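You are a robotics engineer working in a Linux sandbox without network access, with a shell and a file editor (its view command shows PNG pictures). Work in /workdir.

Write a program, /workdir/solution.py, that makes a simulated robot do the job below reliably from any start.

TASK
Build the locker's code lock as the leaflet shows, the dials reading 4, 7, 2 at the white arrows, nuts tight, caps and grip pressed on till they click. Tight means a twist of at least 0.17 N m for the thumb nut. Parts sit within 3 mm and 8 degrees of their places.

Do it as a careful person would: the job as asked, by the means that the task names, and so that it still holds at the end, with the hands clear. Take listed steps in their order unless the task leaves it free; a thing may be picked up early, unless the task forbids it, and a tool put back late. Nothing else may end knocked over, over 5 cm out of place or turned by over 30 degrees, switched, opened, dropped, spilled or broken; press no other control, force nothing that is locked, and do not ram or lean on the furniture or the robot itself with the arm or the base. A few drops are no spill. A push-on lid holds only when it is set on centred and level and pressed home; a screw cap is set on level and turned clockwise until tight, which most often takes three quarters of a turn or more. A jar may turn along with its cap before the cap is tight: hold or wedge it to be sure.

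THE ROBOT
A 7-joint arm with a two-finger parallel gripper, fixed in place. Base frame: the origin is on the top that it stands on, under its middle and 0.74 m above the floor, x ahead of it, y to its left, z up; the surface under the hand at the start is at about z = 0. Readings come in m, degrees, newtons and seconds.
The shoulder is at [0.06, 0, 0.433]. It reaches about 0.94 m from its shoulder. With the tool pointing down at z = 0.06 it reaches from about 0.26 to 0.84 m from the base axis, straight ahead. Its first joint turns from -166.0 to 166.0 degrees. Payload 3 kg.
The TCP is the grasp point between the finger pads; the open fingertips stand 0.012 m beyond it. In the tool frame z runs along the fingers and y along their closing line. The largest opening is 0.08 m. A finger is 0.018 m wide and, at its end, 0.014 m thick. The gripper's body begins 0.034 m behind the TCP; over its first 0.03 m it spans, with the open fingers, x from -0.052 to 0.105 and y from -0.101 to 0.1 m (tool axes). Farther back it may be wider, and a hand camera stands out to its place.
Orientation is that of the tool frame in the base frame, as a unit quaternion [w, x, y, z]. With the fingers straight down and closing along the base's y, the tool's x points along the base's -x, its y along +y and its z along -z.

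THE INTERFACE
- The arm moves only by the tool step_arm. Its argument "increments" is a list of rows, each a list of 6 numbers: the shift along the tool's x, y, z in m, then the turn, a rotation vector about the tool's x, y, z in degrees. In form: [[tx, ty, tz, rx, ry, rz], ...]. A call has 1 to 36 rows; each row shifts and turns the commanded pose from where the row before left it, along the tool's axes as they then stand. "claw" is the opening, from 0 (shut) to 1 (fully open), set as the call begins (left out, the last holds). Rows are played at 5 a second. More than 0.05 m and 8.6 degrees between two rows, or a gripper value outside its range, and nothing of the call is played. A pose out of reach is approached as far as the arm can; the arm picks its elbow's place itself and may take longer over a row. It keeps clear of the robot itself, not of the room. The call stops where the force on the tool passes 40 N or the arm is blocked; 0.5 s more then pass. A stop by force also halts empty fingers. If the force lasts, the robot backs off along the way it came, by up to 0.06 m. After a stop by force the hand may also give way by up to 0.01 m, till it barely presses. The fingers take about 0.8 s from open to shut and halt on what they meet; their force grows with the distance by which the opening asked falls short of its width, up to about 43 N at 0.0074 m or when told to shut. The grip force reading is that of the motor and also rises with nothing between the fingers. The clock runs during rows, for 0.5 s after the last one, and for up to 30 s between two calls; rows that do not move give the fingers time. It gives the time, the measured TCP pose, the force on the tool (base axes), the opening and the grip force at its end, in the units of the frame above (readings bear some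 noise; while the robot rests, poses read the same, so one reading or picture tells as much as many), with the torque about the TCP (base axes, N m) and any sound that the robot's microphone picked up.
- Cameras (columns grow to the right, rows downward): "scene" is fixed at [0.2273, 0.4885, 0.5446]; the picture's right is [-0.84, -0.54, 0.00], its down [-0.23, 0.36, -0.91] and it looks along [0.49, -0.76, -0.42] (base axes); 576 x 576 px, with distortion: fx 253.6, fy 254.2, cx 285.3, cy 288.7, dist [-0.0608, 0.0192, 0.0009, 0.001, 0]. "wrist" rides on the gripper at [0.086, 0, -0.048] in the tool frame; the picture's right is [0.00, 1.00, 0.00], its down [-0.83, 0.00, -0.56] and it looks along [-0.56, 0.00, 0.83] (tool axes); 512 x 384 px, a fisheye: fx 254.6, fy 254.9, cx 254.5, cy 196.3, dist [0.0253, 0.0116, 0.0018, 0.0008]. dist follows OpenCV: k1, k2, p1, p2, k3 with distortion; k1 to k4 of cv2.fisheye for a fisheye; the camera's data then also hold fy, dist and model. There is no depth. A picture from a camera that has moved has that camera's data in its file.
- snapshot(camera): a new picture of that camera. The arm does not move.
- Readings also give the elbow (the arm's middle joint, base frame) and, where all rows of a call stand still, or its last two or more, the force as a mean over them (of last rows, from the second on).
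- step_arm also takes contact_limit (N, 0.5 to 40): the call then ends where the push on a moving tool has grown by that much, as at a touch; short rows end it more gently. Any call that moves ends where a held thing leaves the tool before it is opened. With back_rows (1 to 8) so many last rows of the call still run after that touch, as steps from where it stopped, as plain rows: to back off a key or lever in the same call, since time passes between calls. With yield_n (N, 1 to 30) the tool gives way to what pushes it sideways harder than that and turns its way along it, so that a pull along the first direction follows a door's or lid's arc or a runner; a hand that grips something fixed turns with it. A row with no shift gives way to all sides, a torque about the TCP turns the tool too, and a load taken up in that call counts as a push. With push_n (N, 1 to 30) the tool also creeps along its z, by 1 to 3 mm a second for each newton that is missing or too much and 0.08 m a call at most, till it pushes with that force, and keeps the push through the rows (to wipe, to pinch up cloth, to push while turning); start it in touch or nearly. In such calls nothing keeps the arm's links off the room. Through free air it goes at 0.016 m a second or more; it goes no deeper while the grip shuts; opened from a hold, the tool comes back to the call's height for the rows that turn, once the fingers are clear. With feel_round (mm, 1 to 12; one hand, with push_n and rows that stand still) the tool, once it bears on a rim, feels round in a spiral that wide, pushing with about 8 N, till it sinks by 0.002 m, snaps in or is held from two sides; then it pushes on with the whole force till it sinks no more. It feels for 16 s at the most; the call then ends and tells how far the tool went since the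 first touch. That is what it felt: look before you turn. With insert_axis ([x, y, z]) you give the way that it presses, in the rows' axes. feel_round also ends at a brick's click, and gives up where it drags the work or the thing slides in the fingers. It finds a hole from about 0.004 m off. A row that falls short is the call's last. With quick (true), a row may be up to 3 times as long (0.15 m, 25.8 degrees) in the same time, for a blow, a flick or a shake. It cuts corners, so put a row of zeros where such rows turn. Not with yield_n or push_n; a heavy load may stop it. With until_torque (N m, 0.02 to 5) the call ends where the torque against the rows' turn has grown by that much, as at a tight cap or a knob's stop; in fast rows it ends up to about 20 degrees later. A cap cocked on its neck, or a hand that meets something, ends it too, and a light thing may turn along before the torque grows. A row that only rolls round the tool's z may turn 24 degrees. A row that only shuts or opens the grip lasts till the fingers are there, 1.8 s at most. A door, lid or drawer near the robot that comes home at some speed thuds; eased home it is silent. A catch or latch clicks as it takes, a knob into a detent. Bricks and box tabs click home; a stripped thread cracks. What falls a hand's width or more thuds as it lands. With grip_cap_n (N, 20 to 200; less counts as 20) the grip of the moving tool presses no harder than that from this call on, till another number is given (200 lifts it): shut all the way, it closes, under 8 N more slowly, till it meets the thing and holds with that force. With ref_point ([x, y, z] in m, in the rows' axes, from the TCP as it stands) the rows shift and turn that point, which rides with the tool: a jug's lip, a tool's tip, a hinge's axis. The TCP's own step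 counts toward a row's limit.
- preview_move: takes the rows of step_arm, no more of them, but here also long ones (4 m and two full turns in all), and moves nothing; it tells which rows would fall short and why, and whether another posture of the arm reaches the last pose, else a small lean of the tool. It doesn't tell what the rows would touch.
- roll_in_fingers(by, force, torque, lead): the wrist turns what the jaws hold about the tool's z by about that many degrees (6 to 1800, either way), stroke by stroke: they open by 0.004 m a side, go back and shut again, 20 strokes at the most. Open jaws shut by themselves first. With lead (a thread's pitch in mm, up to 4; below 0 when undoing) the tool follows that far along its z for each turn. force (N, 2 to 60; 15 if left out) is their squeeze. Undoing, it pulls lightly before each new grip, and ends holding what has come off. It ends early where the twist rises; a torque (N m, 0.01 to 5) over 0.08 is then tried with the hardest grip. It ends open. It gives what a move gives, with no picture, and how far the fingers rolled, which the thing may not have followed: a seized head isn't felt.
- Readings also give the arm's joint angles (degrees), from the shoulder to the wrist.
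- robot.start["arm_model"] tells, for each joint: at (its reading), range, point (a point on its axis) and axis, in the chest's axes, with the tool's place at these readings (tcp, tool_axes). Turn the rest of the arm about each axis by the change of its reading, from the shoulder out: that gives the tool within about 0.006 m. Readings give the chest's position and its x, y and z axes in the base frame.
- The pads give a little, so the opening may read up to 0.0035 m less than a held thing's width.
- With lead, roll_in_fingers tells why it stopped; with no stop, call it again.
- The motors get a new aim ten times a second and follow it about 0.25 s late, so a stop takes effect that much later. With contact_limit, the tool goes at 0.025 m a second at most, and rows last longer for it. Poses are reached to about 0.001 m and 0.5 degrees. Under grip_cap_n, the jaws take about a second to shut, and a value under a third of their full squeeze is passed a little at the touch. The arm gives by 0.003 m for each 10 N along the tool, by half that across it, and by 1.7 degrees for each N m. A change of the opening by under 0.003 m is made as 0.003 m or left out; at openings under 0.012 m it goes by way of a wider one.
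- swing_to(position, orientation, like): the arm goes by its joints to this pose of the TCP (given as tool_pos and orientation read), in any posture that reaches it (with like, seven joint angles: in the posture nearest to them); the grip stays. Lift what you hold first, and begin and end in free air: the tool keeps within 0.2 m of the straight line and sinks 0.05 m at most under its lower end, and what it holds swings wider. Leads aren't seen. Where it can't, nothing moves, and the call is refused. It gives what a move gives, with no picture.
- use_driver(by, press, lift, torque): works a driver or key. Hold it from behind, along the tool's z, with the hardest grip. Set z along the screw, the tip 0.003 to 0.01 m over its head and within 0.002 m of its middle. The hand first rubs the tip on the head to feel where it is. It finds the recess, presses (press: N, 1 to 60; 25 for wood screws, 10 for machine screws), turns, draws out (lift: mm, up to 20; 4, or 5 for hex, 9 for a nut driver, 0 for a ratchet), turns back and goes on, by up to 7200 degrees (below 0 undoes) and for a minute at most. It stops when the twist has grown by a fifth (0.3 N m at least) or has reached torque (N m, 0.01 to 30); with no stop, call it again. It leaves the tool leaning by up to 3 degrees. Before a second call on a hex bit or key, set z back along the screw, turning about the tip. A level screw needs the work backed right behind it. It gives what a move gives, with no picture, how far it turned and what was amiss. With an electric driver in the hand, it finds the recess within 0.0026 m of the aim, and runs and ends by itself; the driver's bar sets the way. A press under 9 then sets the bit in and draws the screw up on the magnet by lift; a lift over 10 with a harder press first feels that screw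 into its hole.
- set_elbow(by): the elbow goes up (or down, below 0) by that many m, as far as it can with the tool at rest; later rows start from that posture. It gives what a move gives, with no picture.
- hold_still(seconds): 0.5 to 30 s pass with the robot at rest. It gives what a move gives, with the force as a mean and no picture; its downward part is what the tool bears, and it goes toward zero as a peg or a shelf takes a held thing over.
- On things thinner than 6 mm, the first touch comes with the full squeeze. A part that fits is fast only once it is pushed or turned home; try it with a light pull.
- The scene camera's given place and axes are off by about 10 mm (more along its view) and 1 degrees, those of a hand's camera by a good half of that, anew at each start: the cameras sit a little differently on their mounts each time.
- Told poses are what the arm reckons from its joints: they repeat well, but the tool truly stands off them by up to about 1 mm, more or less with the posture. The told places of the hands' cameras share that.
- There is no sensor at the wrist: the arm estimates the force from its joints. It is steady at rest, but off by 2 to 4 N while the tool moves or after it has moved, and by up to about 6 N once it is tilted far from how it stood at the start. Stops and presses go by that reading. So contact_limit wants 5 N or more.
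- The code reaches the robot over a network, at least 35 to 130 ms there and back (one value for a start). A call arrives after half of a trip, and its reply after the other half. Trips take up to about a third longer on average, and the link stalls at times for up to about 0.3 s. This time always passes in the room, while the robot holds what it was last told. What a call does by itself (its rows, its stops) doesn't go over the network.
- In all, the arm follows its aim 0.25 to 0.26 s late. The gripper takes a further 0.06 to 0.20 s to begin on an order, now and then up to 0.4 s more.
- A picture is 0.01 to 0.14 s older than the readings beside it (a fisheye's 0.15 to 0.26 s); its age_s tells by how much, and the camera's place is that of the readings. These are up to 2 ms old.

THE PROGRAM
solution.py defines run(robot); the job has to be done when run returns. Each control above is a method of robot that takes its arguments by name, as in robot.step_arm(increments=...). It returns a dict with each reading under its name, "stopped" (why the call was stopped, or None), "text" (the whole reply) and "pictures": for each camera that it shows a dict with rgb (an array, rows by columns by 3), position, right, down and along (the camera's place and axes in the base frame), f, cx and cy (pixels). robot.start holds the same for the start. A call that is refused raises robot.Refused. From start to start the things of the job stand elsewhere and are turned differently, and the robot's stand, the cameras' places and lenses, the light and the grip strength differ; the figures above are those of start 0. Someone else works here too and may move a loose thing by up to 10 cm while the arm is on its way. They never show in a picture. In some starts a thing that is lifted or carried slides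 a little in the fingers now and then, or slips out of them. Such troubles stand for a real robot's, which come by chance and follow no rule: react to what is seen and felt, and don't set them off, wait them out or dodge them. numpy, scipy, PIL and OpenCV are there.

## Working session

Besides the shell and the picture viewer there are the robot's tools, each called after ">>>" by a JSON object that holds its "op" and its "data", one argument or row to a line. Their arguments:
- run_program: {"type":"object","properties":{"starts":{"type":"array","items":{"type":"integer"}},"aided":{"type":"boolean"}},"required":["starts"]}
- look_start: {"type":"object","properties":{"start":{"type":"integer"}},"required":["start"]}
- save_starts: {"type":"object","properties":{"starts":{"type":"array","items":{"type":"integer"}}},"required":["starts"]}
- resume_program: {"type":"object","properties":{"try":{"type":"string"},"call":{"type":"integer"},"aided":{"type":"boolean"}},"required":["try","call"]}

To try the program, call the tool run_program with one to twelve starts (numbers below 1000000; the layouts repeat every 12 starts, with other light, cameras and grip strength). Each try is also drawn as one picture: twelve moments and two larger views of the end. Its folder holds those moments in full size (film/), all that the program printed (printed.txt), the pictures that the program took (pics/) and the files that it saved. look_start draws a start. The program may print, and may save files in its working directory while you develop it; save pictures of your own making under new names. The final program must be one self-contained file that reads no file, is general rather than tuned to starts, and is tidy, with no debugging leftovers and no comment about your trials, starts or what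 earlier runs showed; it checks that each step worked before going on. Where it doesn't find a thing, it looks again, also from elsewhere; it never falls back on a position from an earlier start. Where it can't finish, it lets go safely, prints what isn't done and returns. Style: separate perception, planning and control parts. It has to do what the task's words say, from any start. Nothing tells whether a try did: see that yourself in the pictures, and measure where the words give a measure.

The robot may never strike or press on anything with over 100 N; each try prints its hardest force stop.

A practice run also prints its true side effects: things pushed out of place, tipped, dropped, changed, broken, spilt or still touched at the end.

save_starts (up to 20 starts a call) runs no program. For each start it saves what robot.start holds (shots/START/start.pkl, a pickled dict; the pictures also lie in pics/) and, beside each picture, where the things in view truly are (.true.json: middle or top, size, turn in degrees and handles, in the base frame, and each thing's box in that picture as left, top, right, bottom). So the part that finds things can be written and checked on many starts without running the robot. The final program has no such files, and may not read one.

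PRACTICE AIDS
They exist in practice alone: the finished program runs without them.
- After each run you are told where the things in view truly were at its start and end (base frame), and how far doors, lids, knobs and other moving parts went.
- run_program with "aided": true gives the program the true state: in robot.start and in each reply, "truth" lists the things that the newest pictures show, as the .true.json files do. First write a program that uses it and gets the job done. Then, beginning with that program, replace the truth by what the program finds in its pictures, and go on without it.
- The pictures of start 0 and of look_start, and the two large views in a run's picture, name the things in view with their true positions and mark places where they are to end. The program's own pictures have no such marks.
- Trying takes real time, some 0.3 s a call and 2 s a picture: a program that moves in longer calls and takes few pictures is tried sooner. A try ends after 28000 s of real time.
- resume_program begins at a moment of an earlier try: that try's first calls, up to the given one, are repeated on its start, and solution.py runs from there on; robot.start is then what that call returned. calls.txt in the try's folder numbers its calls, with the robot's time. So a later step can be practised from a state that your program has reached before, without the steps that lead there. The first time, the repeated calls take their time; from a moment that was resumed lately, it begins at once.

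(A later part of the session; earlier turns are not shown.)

```bash
cd /workdir && cat src/c_perception.py
```

```text
# ============================================================================ perception

class Picture:
    """A picture, its lens, and the pose of its camera in the base frame."""

    def __init__(self, data, opening=None):
        self.data = data
        self.opening = opening
        self.told = shift(*(1000 * np.array(data['position'])))
        self.told[:3, :3] = Rotation.from_matrix(np.c_[data['right'], data['down'], data['along']]).as_matrix()
        self.pose = self.told
        self.tool = None
        self.image = cv2.GaussianBlur(np.float32(data['rgb']), (0, 0), 0.7)
        steps = length(self.image[:, 1:] - self.image[:, :-1], axis=2)
        self.grain = max(float(np.median(steps)), 1.0)

    def project(self, points):
        """Pixels of points that are given in the camera's frame."""
        data, k = self.data, self.data['dist']
        x, y, z = np.moveaxis(points, -1, 0)
        if data['model'] == 'fisheye':
            across = np.maximum(np.hypot(x, y), 1e-9)
            angle = np.arctan2(across, z)
            scale = angle * np.polyval([*k[::-1], 1], angle ** 2) / across
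            u, v = x * scale, y * scale
        else:
            x, y = x / np.maximum(z, 1e-3), y / np.maximum(z, 1e-3)
            r2 = np.minimum(x * x + y * y, 9)
            scale = np.polyval([k[4], k[1], k[0], 1], r2)
            u = x * scale + 2 * k[2] * x * y + k[3] * (r2 + 2 * x * x)
            v = y * scale + 2 * k[3] * x * y + k[2] * (r2 + 2 * y * y)
        return np.stack([data['f'] * u + data['cx'], data['fy'] * v + data['cy']], -1)

    def pixels(self, points):
        """Pixels of points that are given in the base frame."""
        return self.project(carry(inverse(self.pose), points))

    def covers(self, pixels):
        rows, columns = self.image.shape[:2]
        u, v = np.moveaxis(pixels, -1, 0)
        inside = (u > 3) & (u < columns - 4) & (v > 3) & (v < rows - 4)
        if self.data['model'] == 'fisheye':
            inside &= (np.hypot(u - columns / 2, v - rows / 2) < 0.54 * columns) & (v < 0.93 * rows)
        return inside

    def sample(self, pixels):
        pixels = np.clip(pixels, -9, 9999).astype(np.float32)
        return cv2.remap(self.image, pixels[..., 0], pixels[..., 1], cv2.INTER_CUBIC, borderMode=cv2.BORDER_REPLICATE)

    def shows(self, points):
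        """Which points of the base frame lie in the picture, clear of the fingers."""
        shown = self.covers(self.pixels(points))
        if self.tool is not None:
            in_tool = inverse(self.tool)
            shown &= ~finger_shape(self.opening).hides(carry(in_tool, self.eye), carry(in_tool, points), 1.5)
        return shown

    def colours(self, points):
        """The colours at those points of the base frame that show."""
        points = points[self.shows(points)]
        return self.sample(self.pixels(points)[None])[0] if len(points) else np.zeros((0, 3))

    def plan(self, frame, box, step):
        """The picture laid onto a box in the frame's x, y plane, and where that is valid."""
        x, y = np.meshgrid(np.arange(box[0], box[1], step), np.arange(box[2], box[3], step))
        points = carry(frame, np.stack([x, y, np.zeros_like(x)], -1))
        return self.sample(self.pixels(points)), self.shows(points.reshape(-1, 3)).reshape(x.shape)

    def edge_near(self, pixels, normals, window):
        """How far along its normal the likeliest edge lies from each pixel, and how clear it is."""
        offsets = np.arange(-window - 0.75, window + 0.76, 0.25)
        probes = pixels[:, None] + offsets[None, :, None] * normals[:, None]
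        sideways = np.c_[-normals[:, 1], normals[:, 0]][:, None]
        profile = sum(self.sample(probes + side * sideways) for side in (-1, 0, 1)) / 3
        slope = length(profile[:, 4:] - profile[:, :-4], axis=2)
        offsets = offsets[3:-3]
        before, middle, after = slope[:, :-2], slope[:, 1:-1], slope[:, 2:]
        merit = np.where((middle >= before) & (middle > after), np.sqrt(middle), 0) * np.exp(-(offsets / window) ** 2)
        best = np.arange(len(pixels)), merit.argmax(1)
        bend = np.minimum(before[best] - 2 * middle[best] + after[best], -1e-6)
        offset = offsets[best[1]] + 0.25 * np.clip(0.5 * (before[best] - after[best]) / bend, -1, 1)
        clarity = np.clip((middle[best] / self.grain - 1.2) / 3, 0, 1)
        return offset, np.where(merit[best] > 0, clarity, 0)

    @property
    def eye(self):
        return self.pose[:3, 3]


class Sighting:
    """A shape in a picture; placing gives its pose in the camera's frame for the unknowns."""

    def __init__(self, picture, shape, placing, screens=()):
        self.picture, self.shape, self.placing = picture, shape, placing
        self.screens = [(other, inverse(pose) @ picture.pose) for other, pose in screens]

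    def match(self, unknowns, window):
        """Pairs the shape's visible edge points with the edges in the picture."""
        pose = self.placing(unknowns)
        points, tangents = self.shape.edges(inverse(pose)[:3, 3])
        in_camera = carry(pose, points)
        pixels = self.picture.project(in_camera)
        along = self.picture.project(carry(pose, points + 0.1 * tangents)) - pixels
        seen = self.picture.covers(pixels) & (length(along, axis=1) > 0.01)
        for other, camera in self.screens:
            seen &= ~other.hides(camera[:3, 3], carry(camera, in_camera), 0.6)
        self.points = points[seen]
        self.normals = np.c_[-along[seen, 1], along[seen, 0]] / length(along[seen], axis=1)[:, None]
        offsets, self.clarity = np.zeros((2, 0))
        if seen.any():
            offsets, self.clarity = self.picture.edge_near(pixels[seen], self.normals, window)
        self.found = pixels[seen] + offsets[:, None] * self.normals

    def misses(self, unknowns):
        pixels = self.picture.project(carry(self.placing(unknowns), self.points))
        return ((pixels - self.found) * self.normals).sum(1)

    def quality(self, unknowns):
        """The share of the visible edges that the picture bears out."""
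        self.match(unknowns, 2.0)
        return float((self.clarity * np.exp(-self.misses(unknowns) ** 2 / 1.2)).sum() / max(len(self.points), 25))


def align(sightings, spreads, windows):
    """The unknowns, expected near zero within their spreads, that lay the shapes on their edges."""
    spreads = np.array(spreads, float)
    unknowns = np.zeros(len(spreads))
    for window in windows:
        for sighting in sightings:
            sighting.match(unknowns, window)

        def misses(values):
            return np.concatenate([sighting.misses(values) for sighting in sightings])

        now = misses(unknowns)
        slopes = np.stack([(misses(unknowns + nudge) - now) * 1e3 for nudge in np.eye(len(spreads)) * 1e-3], 1)
        trust = np.concatenate([sighting.clarity for sighting in sightings])
        step = np.zeros(len(spreads))
        for _ in range(8):
            weights = trust / (1 + ((now + slopes @ step) / max(0.45, window / 4)) ** 2)
            step = np.linalg.solve(slopes.T @ (slopes * weights[:, None]) + np.diag(spreads ** -2),
                                   -slopes.T @ (weights * now) - unknowns / spreads ** 2)
        unknowns = unknowns + step
    return unknowns


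def finger_screen(picture):
    return [(finger_shape(picture.opening), picture.tool)]


def refine(picture, shape, pose, spreads, windows=(4, 3, 2, 1.5, 1.5), screens=(), pivot=None):
    """Fits a shape's pose to a wrist picture; spreads go with the axes of the pivot's frame."""
    pivot = pose if pivot is None else pivot
    seen_pivot, in_pivot = inverse(picture.pose) @ pivot, inverse(pivot) @ pose
    sighting = Sighting(picture, shape, lambda values: seen_pivot @ twist(values) @ in_pivot,
                        finger_screen(picture) + list(screens))
    unknowns = align([sighting], spreads, windows)
    return pivot @ twist(unknowns) @ in_pivot, sighting.quality(unknowns)


def edge_quality(picture, shape, pose, screens=()):
    seen = inverse(picture.pose) @ pose
    return Sighting(picture, shape, lambda _: seen, finger_screen(picture) + list(screens)).quality(None)


def correlate(image, kernel):
    return cv2.filter2D(image, -1, np.float32(kernel), borderType=cv2.BORDER_CONSTANT)


def peaks(scores, count, spacing, least):
    """Rows and columns of the highest scores that stand apart."""
    scores = scores.copy()
    for _ in range(count):
        row, column = np.unravel_index(scores.argmax(), scores.shape)
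        if scores[row, column] < least:
            return
        yield row, column
        cv2.circle(scores, (int(column), int(row)), int(spacing), -1.0, -1)


def search_outline(picture, points, tangents, frame, box, step, yaws, count):
    """Poses in the frame's plane at which a flat outline matches the picture's edges."""
    reach = int(length(points[:, :2], axis=1).max() / step) + 2
    image, valid = picture.plan(frame, np.array(box) + reach * step * np.array([-1, 1, -1, 1]), step)
    image = cv2.GaussianBlur(image, (0, 0), 0.7)
    dx, dy = (cv2.Sobel(image, -1, *order, scale=1 / 8) for order in ((1, 0), (0, 1)))
    norm = valid / ((dx * dx + dy * dy).sum(2) + (2.0 * picture.grain) ** 2)
    fields = np.float32((dx * dx - dy * dy).sum(2) * norm), np.float32(2 * (dx * dy).sum(2) * norm)
    scores = []
    for yaw in yaws:
        cells = tuple(np.rint(carry(turn(z=yaw), points)[:, 1::-1] / step).astype(int).T + reach)
        doubled = 2 * (np.arctan2(tangents[:, 1], tangents[:, 0]) + np.radians(yaw + 90))
        score = 0
        for field, weights in zip(fields, (np.cos(doubled), np.sin(doubled))):
            kernel = np.zeros((2 * reach + 1,) * 2)
            np.add.at(kernel, cells, weights / len(points))
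            score = score + correlate(field, kernel)[reach:-reach, reach:-reach]
        scores.append(score)
    scores = np.array(scores)
    return [frame @ shift(box[0] + column * step, box[2] + row * step) @ turn(z=yaws[scores[:, row, column].argmax()])
            for row, column in peaks(scores.max(0), count, 10 / step, 0.15)]


def unhidden(picture, points, screens):
    """Which points show in the picture, clear of the fingers and the screens."""
    shown = picture.shows(points)
    for shape, pose in screens:
        shown &= ~shape.hides(carry(inverse(pose), picture.eye), carry(inverse(pose), points), 0.5)
    return shown


def bare_board(picture, board, screens):
    """Points of the work board that show in the picture."""
    points = carry(board, grid(BOARD[0] + 8, BOARD[1], BOARD[2] + 8, BOARD[3], 15))
    return points[unhidden(picture, points, screens)]


def in_view(picture, part, screens):
    """Whether the part shows nearly whole, and from near and high enough to be judged."""
    sight = picture.eye - part.place
    shown = unhidden(picture, carry(part.pose, part.kind.swatch), screens).mean()
    return length(sight) < 380 and sight[2] > 0.66 * length(sight) and shown > 0.85


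def coloured_right(picture, part, ground):
    """Whether the part's face has its kind's colour, set against the board's points nearby."""
    apart = length(ground - part.place, axis=1)
    nearby = ground[np.argsort(np.where(apart > min(part.kind.radius, 40) + 8, apart, np.inf))[:80]]
    face, board = picture.colours(carry(part.pose, part.kind.swatch)), picture.colours(nearby)
    if min(len(face), len(board)) < 10:
        return False
    red, green, blue = (np.median(face, 0) + 1) / (np.median(board, 0) + 1)
    tint = (red + green + blue) / 3, red / green, blue / green
    return all(low <= value <= high for value, (low, high) in zip(tint, part.kind.tints))


def shows_bore(picture, part):
    """Whether the middle of the part's face is much darker than the rest."""
    bore, face = (picture.sample(picture.pixels(carry(part.pose, circle(radius, part.kind.face)))[None])
                  for radius in (1.2, 7.5))
    return bore.mean() < 0.6 * np.median(face)


def looks_right(picture, part, ground):
    return coloured_right(picture, part, ground) and (part.kind is not NUT or shows_bore(picture, part))


def fit_part(picture, part, screens, spreads=(3, 3, 0.05, 0.01, 0.01)):
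    """A part's pose fitted to the picture and the fit's quality; a doubtful fit is begun again nearby."""
    spreads = (*spreads, 3 if part.kind.long else 0.001)
    scale = picture.data['f'] / length(picture.eye - part.place)
    windows = (1.5 + 2.5 * scale, 1.5 + 1.5 * scale, 1.5 + 0.7 * scale, 1.5, 1.5)
    pose, quality = refine(picture, part.kind.shape, part.pose, spreads, windows, screens)
    if 0.36 < quality < part.kind.least + 0.12:
        fits = [refine(picture, part.kind.shape, shift(*offset) @ pose, spreads, windows[2:], screens)
                for offset in circle(2.2, 0, 5)]
        return max((pose, quality), *fits, key=lambda fit: fit[1])
    return pose, quality


def fit_standing(picture, part, screens, board):
    """A part's pose and the fit's quality in a slanted picture, which tells its height; a long part may lie on battens or not."""
    poses = [part.pose] + [at_height(part.pose, board[2, 3] + rest) for rest in part.kind.rests if part.kind.long]
    return max((fit_part(picture, Part(part.kind, pose), screens, (0.25, 0.25, 2, 0.01, 0.01)) for pose in poses),
               key=lambda fit: fit[1])


def fit_post(picture, bolt, screens):
    """The pose of the bolt under the cover, by the top of its post; where that is unclear, the pose given."""
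    post = Shape(0.6).barrel(3.5, POST_SHOULDER, POST_TOP, 1, POST)
    pose, quality = max((refine(picture, post, bolt @ shift(y=slide), (1, 1.5, 0.01, 0.001, 0.001, 0.001), screens=screens)
                         for slide in (-2, 0, 2)), key=lambda fit: fit[1])
    return pose if quality > 0.45 and length(pose[:3, 3] - bolt[:3, 3]) < 4 else bolt


def fit_held(picture, kind, held):
    """A part's pose in the tool's frame and the fit's quality. It is where it was gripped unless the picture says it slid."""
    spin = 0.001 if kind.round else 1
    pose, quality = refine(picture, kind.shape, picture.tool @ held, (0.15, 0.15, 0.15, 0.1, 0.2, spin), pivot=picture.tool)
    slides = [np.eye(4)]
    if quality < kind.least:
        slides += [shift(x, 0, z) @ turn(y=pitch) for x, z, pitch in itertools.product((0, -3, 3), (0, 3, 6), (0, -10, 10))]
    slid, better = max((refine(picture, kind.shape, picture.tool @ slide @ held, (1, 0.15, 2, 0.1, 3, spin), pivot=picture.tool)
                        for slide in slides), key=lambda fit: fit[1])
    if better > quality + 0.08:
        pose, quality = slid, better
    return inverse(picture.tool) @ pose, quality


def guess_long(picture, kind, level, box):
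    """Poses on a level at which the outline of a long part's face matches the picture."""
    edges = (abs(kind.shape.points[:, 2] - kind.face) < 1) & (abs(kind.shape.tangents[:, 2]) < 0.1)
    faces = search_outline(picture, kind.shape.points[edges], kind.shape.tangents[edges],
                           level @ shift(z=kind.face), box, 3.0, range(0, 360, 4), 4)
    return [face @ shift(z=-kind.face) for face in faces]


def guess_small(picture, kind, level, box):
    """Poses on a level at which a small part matches the picture, sought tile by tile as it looks there."""
    plane = level @ shift(z=kind.face)
    tile = 0.3 * carry(inverse(plane), picture.eye)[2]
    poses = []
    for middle in grid(box[0] + tile / 2, box[1] + tile / 2, box[2] + tile / 2, box[3] + tile / 2, tile):
        eye = carry(inverse(plane), picture.eye) - middle
        if length(eye[:2]) < 1.3 * eye[2] and picture.shows(carry(plane, middle + circle(tile / 2, 0, 4))).any():
            points, tangents = kind.shape.edges(eye + (0, 0, kind.face))
            starts, ends = (eye + (ray - eye) * (eye[2] / (eye[2] - ray[:, 2:]))
                            for ray in (points - (0, 0, kind.face), points + 0.1 * tangents - (0, 0, kind.face)))
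            poses += search_outline(picture, starts, ends - starts, plane @ shift(*middle),
                                    tile * np.array([-0.5, 0.5, -0.5, 0.5]), 1.2, (0,), 3)
    return [pose @ shift(z=-kind.face) for pose in poses]


def spot_parts(picture, board, box, screens, known=(), kinds=KINDS, levels=None):
    """The parts that stand upright in a box of the board's frame, on their rests or on the levels given."""
    ground, found = bare_board(picture, board, screens), []

    def likely(part):
        x, y, _ = carry(inverse(board), part.place)
        return (box[0] < x < box[1] and box[2] < y < box[3] and in_view(picture, part, screens)
                and not any(map(part.overlaps, found)))

    for group in ((COVER, BOLT, WHEEL, DIAL), (NUT, CAP, GRIP)):
        guesses = [Part(kind, pose) for kind in group if kind in kinds for rest in levels or kind.rests
                   for pose in (guess_long if kind.long else guess_small)(picture, kind, board @ shift(z=rest), box)]
        guesses = [part for part in guesses if likely(part) and coloured_right(picture, part, ground)]
        fits = [(part, *fit_part(picture, Part(DIAL, read_dial(picture, part)[0]) if part.kind is DIAL else part, screens))
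                for part in (*known, *guesses) if part.kind in group]
        for guess, pose, quality in sorted(fits, key=lambda fit: -fit[2] - 0.05 * (fit[0] in known)):
            part = Part(guess.kind, pose)
            if quality > part.kind.least and (likely(part) or guess in known and not any(map(part.overlaps, found))):
                if guess in known and quality > 0.8 or looks_right(picture, part, ground):
                    found.append(part)
    return found


def spot_door(picture, box):
    """The likeliest pose of the door in a box of the base frame, by its teal plate, with a score."""
    step, reach = 4.0, 44
    image, valid = picture.plan(shift(z=28), box, step)
    red, green, blue = np.moveaxis(image, -1, 0)
    teal = np.float32(np.clip(((green + blue) / 2 - red) / (image.mean(2) + 10) * 4 - 0.4, 0, 1) * valid)
    x, y = np.meshgrid(*[np.arange(-reach, reach + 1) * step] * 2)
    best = (-1.0, None)
    for yaw in range(0, 360, 5):
        u, v, _ = np.moveaxis(carry(turn(z=-yaw), np.stack([x, y, 0 * x], -1)), -1, 0)
        plate, around = (abs(u) < 130) & (abs(v) < 75), (abs(u) < 150) & (abs(v) < 95)
        grey = ((abs(u) < 108) & (abs(v + 7) < 30)) | ((abs(u) < 45) & (abs(v - 50) < 9))
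        areas = plate & ~grey, grey, around & ~plate
        scores = correlate(teal, sum(weight * area / area.sum() for weight, area in zip((1, -0.4, -0.8), areas)))
        row, column = np.unravel_index(scores.argmax(), scores.shape)
        if scores[row, column] > best[0]:
            best = scores[row, column], shift(box[0] + column * step, box[2] + row * step, BOARD_TOP) @ turn(z=yaw)
    return best[1], float(best[0])


def calibrate(pictures, door, mount):
    """The door's pose and the camera's pose in the tool's frame, from views of door and fingers.

    The door is held at the height given until the fingers have been found.
    """
    def mount_at(values):
        return mount @ twist(values[:6])

    def door_at(values):
        return door @ twist([*values[6:9], 0, 0, values[9]])

    for windows, with_fingers, height_spread in (((14, 11, 9, 7, 5, 4, 3), False, 0.01), ((9, 7, 6, 5, 4, 3), True, 0.05),
                                                 ((3, 2, 1.5, 1.5), True, 5)):
        doors, fingers = [], []
        for picture in pictures:
            picture.pose = picture.tool @ mount
            doors.append(Sighting(picture, DOOR.shape,
                                  lambda values, tool=picture.tool: inverse(tool @ mount_at(values)) @ door_at(values),
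                                  finger_screen(picture)))
            fingers.append(Sighting(picture, finger_shape(picture.opening), lambda values: inverse(mount_at(values))))
        unknowns = align(doors + fingers * with_fingers, [5, 5, 5, 1, 1, 1, 10, 10, height_spread, 3], windows)
        quality = min(np.median([sighting.quality(unknowns) for sighting in group]) for group in (doors, fingers))
        door, mount = door_at(unknowns), mount_at(unknowns)
    return door, mount, quality


@functools.cache
def dial_face(step):
    """A drawing of the dial's digits, ink as one, as seen from above with y along the rows."""
    size = int(44 / step)
    face = np.zeros((size, size), np.float32)
    for digit in range(10):
        glyph = np.zeros((90, 80), np.uint8)
        cv2.putText(glyph, str(digit), (10, 75), cv2.FONT_HERSHEY_SIMPLEX, 2.6, 255, 9)
        left, top, width, height = cv2.boundingRect(glyph)
        scale = 7.7 / height
        to_dial = turn(z=36 * digit) @ shift(y=-15.6) @ np.diag([scale * 0.92, -scale, 1, 1])
        to_face = shift(22 / step, 22 / step) @ np.diag([1 / step, 1 / step, 1, 1]) @ to_dial
        warp = (to_face @ shift(-left - width / 2, -top - height / 2))[:2, [0, 1, 3]]
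        face += cv2.warpAffine(cv2.GaussianBlur(np.float32(glyph) / 255, (0, 0), 4), warp, (size, size))
    return face


def best_turn(seen, shown, model):
    """The turn that lays rings of a model on the rings seen, and by how much it beats any other."""
    seen = (seen - ((seen * shown).sum(1) / np.maximum(shown.sum(1), 1))[:, None]) * shown
    model = model - model.mean(1, keepdims=True)
    scores = np.fft.irfft(np.fft.rfft(seen) * np.conj(np.fft.rfft(model))).sum(0)
    scores /= length(seen) * length(model) * np.sqrt(shown.mean()) + 1e-6
    best = int(scores.argmax())
    return best, scores[best] - scores[abs(wrap(np.arange(360) - best)) > 25].max()


def face_rings(picture, part, radii, screens=()):
    """Rings of points on a part's face, a degree apart, their colours, and which of them show."""
    rings = np.stack([circle(radius, part.kind.face, 360) for radius in radii])
    points = carry(part.pose, rings)
    shown = unhidden(picture, points.reshape(-1, 3), screens).reshape(rings.shape[:2])
    return rings, picture.sample(picture.pixels(points)), shown


def read_dial(picture, part):
    """The dial's pose turned to match its digits, and by how much that beats any other reading."""
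    step = 0.25
    rings, colours, shown = face_rings(picture, part, np.arange(11.5, 20, 0.5))
    cells = np.float32((rings + 22) / step)
    model = cv2.remap(dial_face(step), cells[..., 0], cells[..., 1], cv2.INTER_LINEAR)
    light = colours.mean(2)
    nearby = cv2.blur(np.tile(light * shown, 3), (45, 99)) / (cv2.blur(np.tile(1.0 * shown, 3), (45, 99)) + 1e-6)
    yaw, margin = best_turn(1 - light / np.maximum(nearby[:, 360:720], 1), shown, model)
    return part.pose @ turn(z=yaw), margin


def find_notch(picture, part):
    """The wheel's pose turned to match its notch, and by how much that beats any other turn."""
    hub = Shape().barrel(8, 8, WHEEL.height), part.pose
    rings, colours, shown = face_rings(picture, part, np.arange(11.5, 15.6, 0.5), [hub])
    yellow = np.log(np.maximum(colours[..., :2].mean(2) - colours[..., 2], 0) + 0.15 * colours.mean())
    notch = 1.0 * ((abs(rings[..., 0]) < 4.1) & (rings[..., 1] < 0))
    yaw, margin = best_turn(-yellow, shown, notch - cv2.blur(notch, (41, 1), borderType=cv2.BORDER_REPLICATE))
    return part.pose @ turn(z=yaw), margin


def orient(picture, part, screens):
    """The pose of a wheel or dial that is seen from above, with its turn, or None if that isn't sure."""
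    read, least = (read_dial, 0.06) if part.kind is DIAL else (find_notch, 0.15)
    rough, _ = read(picture, part)
    pose, margin = read(picture, Part(part.kind, fit_part(picture, Part(part.kind, rough), screens)[0]))
    return pose if margin > least else None


def locate_door(picture, box, screens=()):
    """The door's pose in a wrist picture, sought in a box of the base frame, or None."""
    rough, _ = spot_door(picture, box)
    fits = [refine(picture, DOOR.shape, rough @ turn(z=yaw), (15, 15, 3, 0.5, 0.5, 4), (9, 7, 5, 4, 3, 2, 1.5),
                   [(shape, rough @ turn(z=yaw) @ seat) for shape, seat in screens]) for yaw in (0, 180)]
    pose, quality = max(fits, key=lambda fit: fit[1])
    return shift(*pose[:2, 3], BOARD_TOP) @ turn(z=yaw_of(pose)) if quality > 0.6 else None


class Eyes:
    """Takes pictures, and puts right what the robot tells of its hand camera's place."""

    def __init__(self, robot):
        self.robot = robot
        self.mounts = []
        self.correction = np.eye(4)

    def overview(self):
        return Picture(self.robot.snapshot(camera='scene')['pictures']['scene'])

    def look(self, tool, opening):
        picture = Picture(self.robot.snapshot(camera='wrist')['pictures']['wrist'], opening)
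        self.mounts.append(inverse(tool) @ picture.told)
        picture.tool = picture.told @ inverse(np.mean(self.mounts, 0))
        picture.pose = picture.told @ self.correction
        return picture

    def calibrate(self, pictures, door):
        """Finds the camera's true place from views of the door. Returns the door's pose, or None."""
        told = np.mean(self.mounts, 0)
        for picture in pictures:
            picture.tool = picture.told @ inverse(told)
        for lift in (0, 5, -5, 10, -10):
            pose, mount, quality = calibrate(pictures, shift(z=lift) @ door, told)
            if quality > 0.68:
                self.correction = inverse(told) @ mount
                return pose
        return None
```

```bash
cd /workdir && cat src/d_planning.py src/e_arm.py
```

```text
# ============================================================================ planning

SHOULDER = np.array([60.0, 0.0, 433.0])
UPPER_ARM, FOREARM, ELBOW_ASIDE, WRIST_BEHIND, WRIST_ASIDE = 316.0, 384.0, 82.5, 207.0, 88.0
LEAST_BEND = -31.0
STRETCH_RANGE = (218.0, 716.0)
HEADING_RANGE = (-108.0, 198.0)
TURNING_RANGE = (350.0, 620.0)
SWING_HEIGHT = 150.0
CAMERA_AT = (86.0, 0.0, -48.0)
PLINTH = Shape().block(-250, 145, -145, 228, 0, 105).barrel(100, 0, 500, at=SHOULDER[:2])
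LEAFLET_SIDE = Shape().block(-900, 900, 0, 300, -500, 0)
LEAFLET_SIDE_AT = shift(y=BOARD[3] + 36) @ turn(x=65)
JAW_GAP = 5.0


def tool_pose(place, heading, lean=0.0):
    """The tool with its camera looking along the heading, leaning so that the camera rises."""
    return shift(*place) @ turn(z=heading) @ turn(y=lean) @ np.diag([-1.0, 1.0, -1.0, 1.0])


def lean_of(tool):
    return 180 - tilt_of(tool)


def viewpoint(target, heading, lean, height, slant):
    """The tool's pose from which the camera sees the target from a height, slant off the vertical."""
    eye = carry(shift(*target) @ turn(z=heading), (-height * np.tan(np.radians(slant)), 0, height))
    return tool_pose(eye - carry(tool_pose((0, 0, 0), heading, lean), CAMERA_AT), heading, lean)


def bearing_of(place):
    return np.degrees(np.arctan2(place[1] - SHOULDER[1], place[0] - SHOULDER[0]))


def distance_out(place):
    return length(place[:2] - SHOULDER[:2])


def place_at(bearing, distance, height):
    return carry(shift(*SHOULDER[:2]) @ turn(z=bearing), (distance, 0, height))


def heading_of(tool):
    """The tool's heading, counted in the turn that the last joint allows there."""
    middle = bearing_of(tool[:3, 3]) + np.mean(HEADING_RANGE)
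    return middle + wrap(np.degrees(np.arctan2(-tool[0, 1], tool[1, 1])) - middle)


def twirl_of(tool):
    """The tool's heading, counted from the arm's bearing."""
    return heading_of(tool) - bearing_of(tool[:3, 3])


def turns_far(start, goal):
    return abs(twirl_of(goal) - twirl_of(start)) > 45


def moved_to(tool, place):
    """The tool at another place, turned as the arm's first joint turns it."""
    return shift(*place) @ turn(z=bearing_of(place) - bearing_of(tool[:3, 3])) @ shift(*-tool[:3, 3]) @ tool


def tool_for(joints):
    """The tool's pose at the given joint angles."""
    return (shift(*SHOULDER) @ turn(z=joints[0]) @ turn(y=joints[1]) @ turn(z=joints[2]) @ shift(ELBOW_ASIDE, 0, UPPER_ARM)
            @ turn(y=joints[3]) @ shift(-ELBOW_ASIDE, 0, FOREARM) @ turn(z=joints[4]) @ turn(y=joints[5])
            @ shift(-WRIST_ASIDE, 0, WRIST_BEHIND) @ turn(z=joints[6]))


def posture_for(tool):
    """The joint angles, elbow up, for a tool that is about upright, and the wrist's distance from the shoulder."""
    flange = carry(tool, (0, 0, -WRIST_BEHIND)) - SHOULDER
    along = flange @ tool[:3, 2]
    across = np.sqrt(flange @ flange - along ** 2) - WRIST_ASIDE
    stretch, slope = np.hypot(along, across), np.degrees(np.arctan2(across, along))
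    upper, fore = np.hypot(UPPER_ARM, ELBOW_ASIDE), np.hypot(FOREARM, ELBOW_ASIDE)

    def corner(near, far):
        """The angle between a link and the line from shoulder to wrist, its crank included."""
        cosine = (near ** 2 + stretch ** 2 - far ** 2) / (2 * near * stretch)
        return np.degrees(np.arccos(np.clip(cosine, -1, 1)) + np.arcsin(ELBOW_ASIDE / near))

    pitch, bend = 180 - slope - corner(upper, fore), slope - corner(fore, upper)
    return np.array([bearing_of(tool[:3, 3]), pitch, 0, 180 - pitch - bend, 0, bend, -twirl_of(tool)]), stretch


def ease_of(tool):
    """One well within the arm's reach and its wrist's range, below zero outside them."""
    (*_, bend, roll), stretch = posture_for(tool)
    return min(1.0, (STRETCH_RANGE[1] - stretch) / 25, (stretch - STRETCH_RANGE[0]) / 40, (bend - LEAST_BEND) / 10,
               (-roll - HEADING_RANGE[0]) / 25, (HEADING_RANGE[1] + roll) / 15)


def path(corners, stride, swing=8.0):
    """Tool poses through the corners, without the first, on ways that curve round the robot's base."""
    poses = []
    for ends in zip(corners[:-1], corners[1:]):
        places = np.array([(bearing_of(tool[:3, 3]), distance_out(tool[:3, 3]), tool[2, 3]) for tool in ends])
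        headings = np.array([heading_of(tool) for tool in ends])
        leans = np.array([untwist(inverse(tool_pose(tool[:3, 3], heading)) @ tool)[3:]
                          for tool, heading in zip(ends, headings)])
        span = length((places[1] - places[0]) * (np.radians(places[:, 1].max()), 1, 1))
        angle = np.hypot(headings[1] - headings[0], length(leans[1] - leans[0]))
        count = max(1, int(np.ceil(max(span / stride, angle / swing))))
        for share in np.arange(1, count + 1) / count:
            mix = np.array([1 - share, share])
            poses.append(tool_pose(place_at(*(mix @ places)), mix @ headings) @ turn(*(mix @ leans)))
    return poses


def holds(kind, leans, tips):
    """The tool's poses, in a part's frame, in which it can hold the part."""
    for lean, place, heading in itertools.product(leans, kind.grasp_at, kind.headings or (0,)):
        sine, cosine = np.sin(np.radians(lean)), np.cos(np.radians(lean))
        height = tips + FINGER_TIP * cosine + FINGER_HALF_WIDTH * abs(sine)
        yield shift(*place) @ turn(z=heading) @ tool_pose((7 * sine, 0, height), 0, lean)


def centred(kind, held):
    """A part's pose in the tool's frame once the jaws have drawn it to their middle."""
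    places = [carry(held, (*place, kind.tips)) for place in kind.grasp_at]
    return shift(y=-min(places, key=length)[1]) @ held


def wiggles(kind, tool, held, entered):
    """Tool poses to try where a part catches: shifts, mostly along the camera's view, and turns about the part."""
    ahead = turn(z=heading_of(tool))
    shifts = [shift(*carry(ahead, (x, y, 0))) @ tool for x, y in ((1.3, 0), (-1.3, 0), (0, 1.2), (0, -1.2), (2.5, 0), (-2.5, 0))]
    middle = levelled(tool @ held)
    turns = [middle @ turn(z=yaw) @ inverse(middle) @ tool
             for yaw in (() if kind.round else (0.7, -0.7) if kind.long else (3, -3, 6, -6))]
    return turns + shifts[:4] if entered else shifts + turns


def alike(kind, pose):
    """The poses in which a part lies just as it does in this one."""
    return [pose @ turn(z=yaw) for yaw in (range(0, 360, 15) if kind.round else (0,))]


def best_first(rated):
    return [item for merit, item in sorted(rated, key=lambda pair: -pair[0]) if np.isfinite(merit)]


def around(place, reach):
    return place[0] - reach, place[0] + reach, place[1] - reach, place[1] + reach


class Bench:
    """What is known of the work place: the door, the parts built onto it, the loose ones and their battens."""

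    def __init__(self, door):
        self.board = door
        self.door = Part(DOOR, door)
        self.built = []
        self.loose = []
        self.battens = []
        self.failed = []

    def things(self, skip=None):
        return [thing for thing in (self.door, *self.built, *self.loose, *self.battens) if thing is not skip]

    def screens(self, skip=None):
        """The shapes that may hide a thing; the loose parts are left out, as they may have been moved."""
        return [(thing.kind.shape, thing.pose) for thing in (self.door, *self.built) if thing is not skip]

    def tops(self, skip=None):
        return np.vstack([carry(thing.pose, thing.kind.tops) for thing in self.things(skip)])

    def move_door(self, pose):
        change = levelled(pose) @ inverse(self.door.pose)
        for thing in (self.door, *self.built):
            thing.pose = change @ thing.pose

    def update(self, seen, judged):
        """Takes in the parts seen, in place of those that were judged anew or stood where they stand."""
        self.loose = [part for part in self.loose if part not in judged and not any(map(part.overlaps, seen))] + seen
        for part in seen:
            if part.kind in BATTENS and abs(part.place[2] - self.board[2, 3] - part.kind.rests[0]) < 3:
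                under = Part(BATTENS[part.kind], at_height(part.pose, self.board[2, 3]))
                self.battens = [other for other in self.battens if not other.overlaps(under)] + [under]

    def lacks(self, kind):
        """Whether fewer parts of the kind are known than the leaflet takes."""
        return sum(part.kind is kind for part in self.built + self.loose) < sum(step.kind is kind for step in STEPS)

    def merit(self, tool, hand, tops):
        """How good a pose is for the hand among the things' tops; minus infinity if it won't do."""
        ease = ease_of(tool)
        if ease < 0:
            return -np.inf
        corners = carry(tool, hand.corners())
        near = tops[(length(tops[:, :2] - tool[:2, 3], axis=1) < 150) & (tops[:, 2] > corners[:, 2].min() - 12)]
        gap = min(hand.distance(carry(inverse(tool), near)).min(initial=12), PLINTH.distance(corners).min(),
                  LEAFLET_SIDE.distance(carry(inverse(self.board @ LEAFLET_SIDE_AT), corners)).min())
        failures = sum(length(other[:3, 3] - tool[:3, 3]) < 70 and abs(heading_of(other) - heading_of(tool)) < 25
                       for other in self.failed)
        return ease + gap / 6 - 1.5 * failures if gap > 0.3 else -np.inf

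    def grasps(self, part, goal, leans, tips, heading):
        """Pairs of tool poses that take the part up and set it at the goal, the best first."""
        hand, tops = hand_shape(part.kind.width + 2 * JAW_GAP), self.tops(part)

        def best(pose, hold, lift, liked):
            tools = [turned @ hold for turned in alike(part.kind, pose)]
            return max(((self.merit(tool, hand, tops) - abs(heading_of(tool) - liked) / 400, tool)
                        for tool in tools if ease_of(shift(z=lift) @ tool) >= 0),
                       key=lambda pair: pair[0], default=(-np.inf, None))

        plans = []
        for hold in holds(part.kind, leans, tips):
            start, up = best(part.pose, hold, 25, heading)
            if np.isfinite(start):
                end, down = best(goal, hold, 35, bearing_of(goal[:3, 3]) + np.mean(HEADING_RANGE))
                plans.append((start + end - lean_of(hold) / 16, (up, down)))
        return best_first(plans)

    def grasp_for(self, part, step, heading):
        """The best pair of tool poses that takes the part to the step's seat, or None."""
        plans = self.grasps(part, self.door.pose @ step.seat, part.kind.leans, part.kind.tips, heading)
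        return plans[0] if plans else None

    def free_spots(self, part):
        """Poses on the bare board in which the part could lie, clear of all things, the handiest first."""
        kind, others = part.kind, self.things(part)
        tops = np.vstack([carry(other.pose, other.kind.tops) for other in others if other.kind is not DOOR]
                         + [carry(self.door.pose, grid(-130, 130, -75, 75, 10))])
        rated = []
        for place in carry(self.board, grid(*(np.array(BOARD) + (30, -30, 25, -25)), 20)):
            awkward = max(abs(distance_out(place) - 500) - 130, 0)
            if awkward > 70 or length(tops[:, :2] - place[:2], axis=1).min() < 28:
                continue
            for yaw in (0,) if kind.round else range(0, 360, 30):
                pose = shift(*place) @ turn(z=yaw_of(self.board) + yaw)
                x, y, _ = carry(inverse(self.board) @ pose, kind.foot).T
                edge = min(x.min() - BOARD[0], BOARD[1] - x.max(), y.min() - BOARD[2], BOARD[3] - y.max())
                gap = kind.shape.distance(carry(inverse(pose), tops) * (1, 1, 0) + (0, 0, 3)).min()
                if edge > 10 and gap > 15:
                    rated.append((min(gap, 45) / 15 + min(edge, 30) / 30 - awkward / 30 - length(place - part.place) / 150, pose))
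        return best_first(rated)

    def way_nearer(self, part, step, heading):
        """A spot on the board from which the part can go to its seat, and the tool poses that take it there."""
        for spot in self.free_spots(part)[:150]:
            plans = self.grasps(part, spot, (-14, -8, 0, 8, 16, 24, 32, 40), part.kind.lowest_tips, heading)
            there = part.pose
            part.pose = spot
            onward = plans and self.grasp_for(part, step, heading)
            part.pose = there
            if onward:
                return spot, *plans[0]
        return None

    def way_down(self, part, held):
        """A spot on the board for the part in the hand and the tool's pose there, or None."""
        hand, tops = hand_shape(part.kind.width + 2 * JAW_GAP), self.tops()
        for spot in self.free_spots(part):
            for pose in alike(part.kind, spot):
                if self.merit(pose @ inverse(held), hand, tops) > 1:
                    return pose, pose @ inverse(held)
        return None

    def views(self, target, height, slants, heading):
        """Tool poses from which to look at the target; the first slant and the heading are preferred."""
        hand, tops, rated = hand_shape(FULL_OPENING), self.tops(), []
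        for slant, lean, swing in itertools.product(slants, (0, 15, 30, 40), range(-180, 180, 20)):
            if 14 <= slant + lean <= 45:
                tool = viewpoint(target, heading + swing, lean, height + 0.9 * lean, slant)
                rated.append((self.merit(tool, hand, tops) - lean / 30 - abs(slant - slants[0]) / 6 - abs(swing) / 200, tool))
        return best_first(rated)

    def turning_place(self, tool):
        """The nearest place at which the hand has room and reach to turn round."""
        place = tool[:3, 3]
        place = place_at(bearing_of(place), np.clip(distance_out(place), *TURNING_RANGE), place[2])
        x, y, z = carry(inverse(self.board), place)
        return carry(self.board, (x, min(y, BOARD[3] - 105), z))

    def swing_pose(self, tool, height):
        """An upright pose near the tool's, from or to which the arm can swing by its joints."""
        place = self.turning_place(at_height(tool, height))
        return tool_pose(place, bearing_of(place) + twirl_of(tool))

    def clear_heights(self, tools, load=None):
        """The heights at which the tool passes over all things; load holds a carried part's points in its frame."""
        tops, body = self.tops(), hand_shape(FULL_OPENING).corners()
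        ground = self.board[2, 3] + (BOLT.height + 8 if load is None else 0)
        reach = FULL_OPENING / 2 + 15 if load is None else min(abs(load[:, 1]).max(), FULL_OPENING / 2) + 15
        tips = list(itertools.product((-FINGER_HALF_WIDTH, FINGER_HALF_WIDTH), (-reach, reach), [FINGER_TIP]))
        heights = []
        for tool in tools:
            apart, needs = length(tops[:, :2] - tool[:2, 3], axis=1), []
            for points in (body[body[:, 2] <= -34], tips) + (() if load is None else (load,)):
                offsets = carry(tool, points) - tool[:3, 3]
                under = tops[apart < length(offsets[:, :2], axis=1).max() + 12, 2]
                needs.append(under.max(initial=ground) + 9 - offsets[:, 2].min())
            heights.append(max(needs))
        return np.array(heights)

    def route(self, start, goal, load=None):
        """Tool poses on a way over all things. A part is carried low, and turned where there is room."""
        place = self.turning_place(start)
        turning = [moved_to(start, place), moved_to(goal, place)] if turns_far(start, goal) else []
        line = [start, *path([start, *turning, goal], 30.0 if load is None else 15.0)]
        rows = np.arange(len(line))
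        straight = np.array([tool[2, 3] for tool in line])
        if load is not None:
            straight[1:-1] = 0
        needs = np.maximum(self.clear_heights(line, load), straight)
        heights = (needs - 18 * np.maximum(abs(rows - rows[:, None]) - 1, 0)).max(1)
        return [*map(at_height, line, heights), goal]
# ============================================================================ control

TOUCH, NUDGE = 6.0, 12.0
ATTEMPTS = 8
PRESSES = (18.0, 30.0)
NUT_TWIST, NUT_STROKE, NUT_PITCH = 0.17, 200.0, 1.0


class Arm:
    """Moves the tool through poses and keeps the latest readings."""

    def __init__(self, robot):
        self.robot = robot
        self.heard = ''
        self.note(robot.start)

    def note(self, reply):
        w, x, y, z = reply['orientation']
        self.pose = shift(*(1000 * np.array(reply['tool_pos'])))
        self.pose[:3, :3] = Rotation.from_quat([x, y, z, w]).as_matrix()
        self.joints = np.array(reply['joint angles'], float)
        self.opening = 1000 * reply['opening']
        self.gripping = reply['gripper_force'] > 10
        self.stopped = reply['stopped']
        self.heard += ' '.join(line for line in reply['text'].splitlines() if line.startswith('heard'))

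    def call(self, control, **arguments):
        try:
            self.note(getattr(self.robot, control)(**arguments))
        except self.robot.Refused as refusal:
            raise Setback(f'the robot refused a move: {refusal}') from refusal

    @property
    def skew(self):
        """How far the upper arm or the forearm has rolled out of the arm's usual posture."""
        return abs(self.joints[[2, 4]]).max()

    def off(self, goal):
        return length(self.pose[:3, 3] - goal[:3, 3])

    def follow(self, poses, **options):
        """Plays the poses, one a row. Tells whether the arm went through without a stop."""
        for first in range(0, max(len(poses) - 1, 1), 35):
            chain = [self.pose, *poses[first:first + 36]]
            steps = [untwist(inverse(before) @ after).round(4) for before, after in zip(chain, chain[1:])]
            self.call('step_arm', increments=[(step / (1000, 1000, 1000, 1, 1, 1)).tolist() for step in steps], **options)
            if self.stopped:
                return False
        return True

    def move(self, *goals, stride=35.0, rest=1, **options):
        """Goes through the goals, by at most stride a row."""
        return self.follow(path([self.pose, *goals], stride) + [goals[-1]] * rest, **options)

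    def travel(self, *goals, **options):
        """Goes through free air and comes to rest at the last goal, the elbow up."""
        self.move(*goals, rest=4, **options)
        if not self.stopped and 20 < abs(self.joints[2]) and self.skew < 80:
            self.call('set_elbow', by=0.2)
        if not self.stopped and 1.5 < self.off(goals[-1]) < 15:
            self.move(goals[-1], rest=4)
        if self.stopped or self.off(goals[-1]) > 3:
            raise Setback(self.stopped or 'the arm fell short')

    def swing(self, goal):
        """Goes by the joints, and so into the arm's usual posture; a skewed arm goes in stages."""
        start, (end, _) = self.joints, posture_for(goal)
        count = 1 + int(self.skew / 50)
        for stage in range(1, count + 1):
            joints = start + (end - start) * stage / count
            tool = goal if stage == count else tool_for(joints)
            x, y, z, w = Rotation.from_matrix(tool[:3, :3]).as_quat()
            self.call('swing_to', position=(tool[:3, 3] / 1000).tolist(), orientation=[w, x, y, z], like=joints.tolist())
            if self.stopped:
                raise Setback(self.stopped)

    def lower(self, goal, above):
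        """Lines up over the goal and goes down to it till the tool meets something. Returns the height left."""
        for height, stride in ((above + 4, 10), (above, 2.5)):
            if not self.move(shift(z=height) @ goal, stride=stride):
                raise Setback(self.stopped)
        return self.sink(goal, TOUCH)

    def sink(self, goal, limit):
        self.move(goal, stride=3, contact_limit=limit)
        return self.pose[2, 3] - goal[2, 3]

    def rise(self, height):
        self.move(shift(z=height) @ self.pose, stride=8)

    def push(self, force, **options):
        """Presses straight down with a force."""
        down = carry(inverse(self.pose), self.pose[:3, 3] - (0, 0, 1))
        self.follow([self.pose] * 12, push_n=force, insert_axis=down.tolist(), **options)

    def roll(self, tool, start, end, pace, **options):
        """Rolls about the axis of the tool's pose given, clockwise for rising angles, once the jaws have moved."""
        angles = np.linspace(start, end, 1 + int(np.ceil(abs(end - start) / pace)))
        wait = [start] * (5 if 'claw' in options else 0)
        return self.follow([tool @ turn(z=angle) for angle in (*wait, *angles, end)], **options)

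    def jaws(self, opening):
        self.follow([self.pose] * 5, claw=min(opening / FULL_OPENING, 1.0))
```

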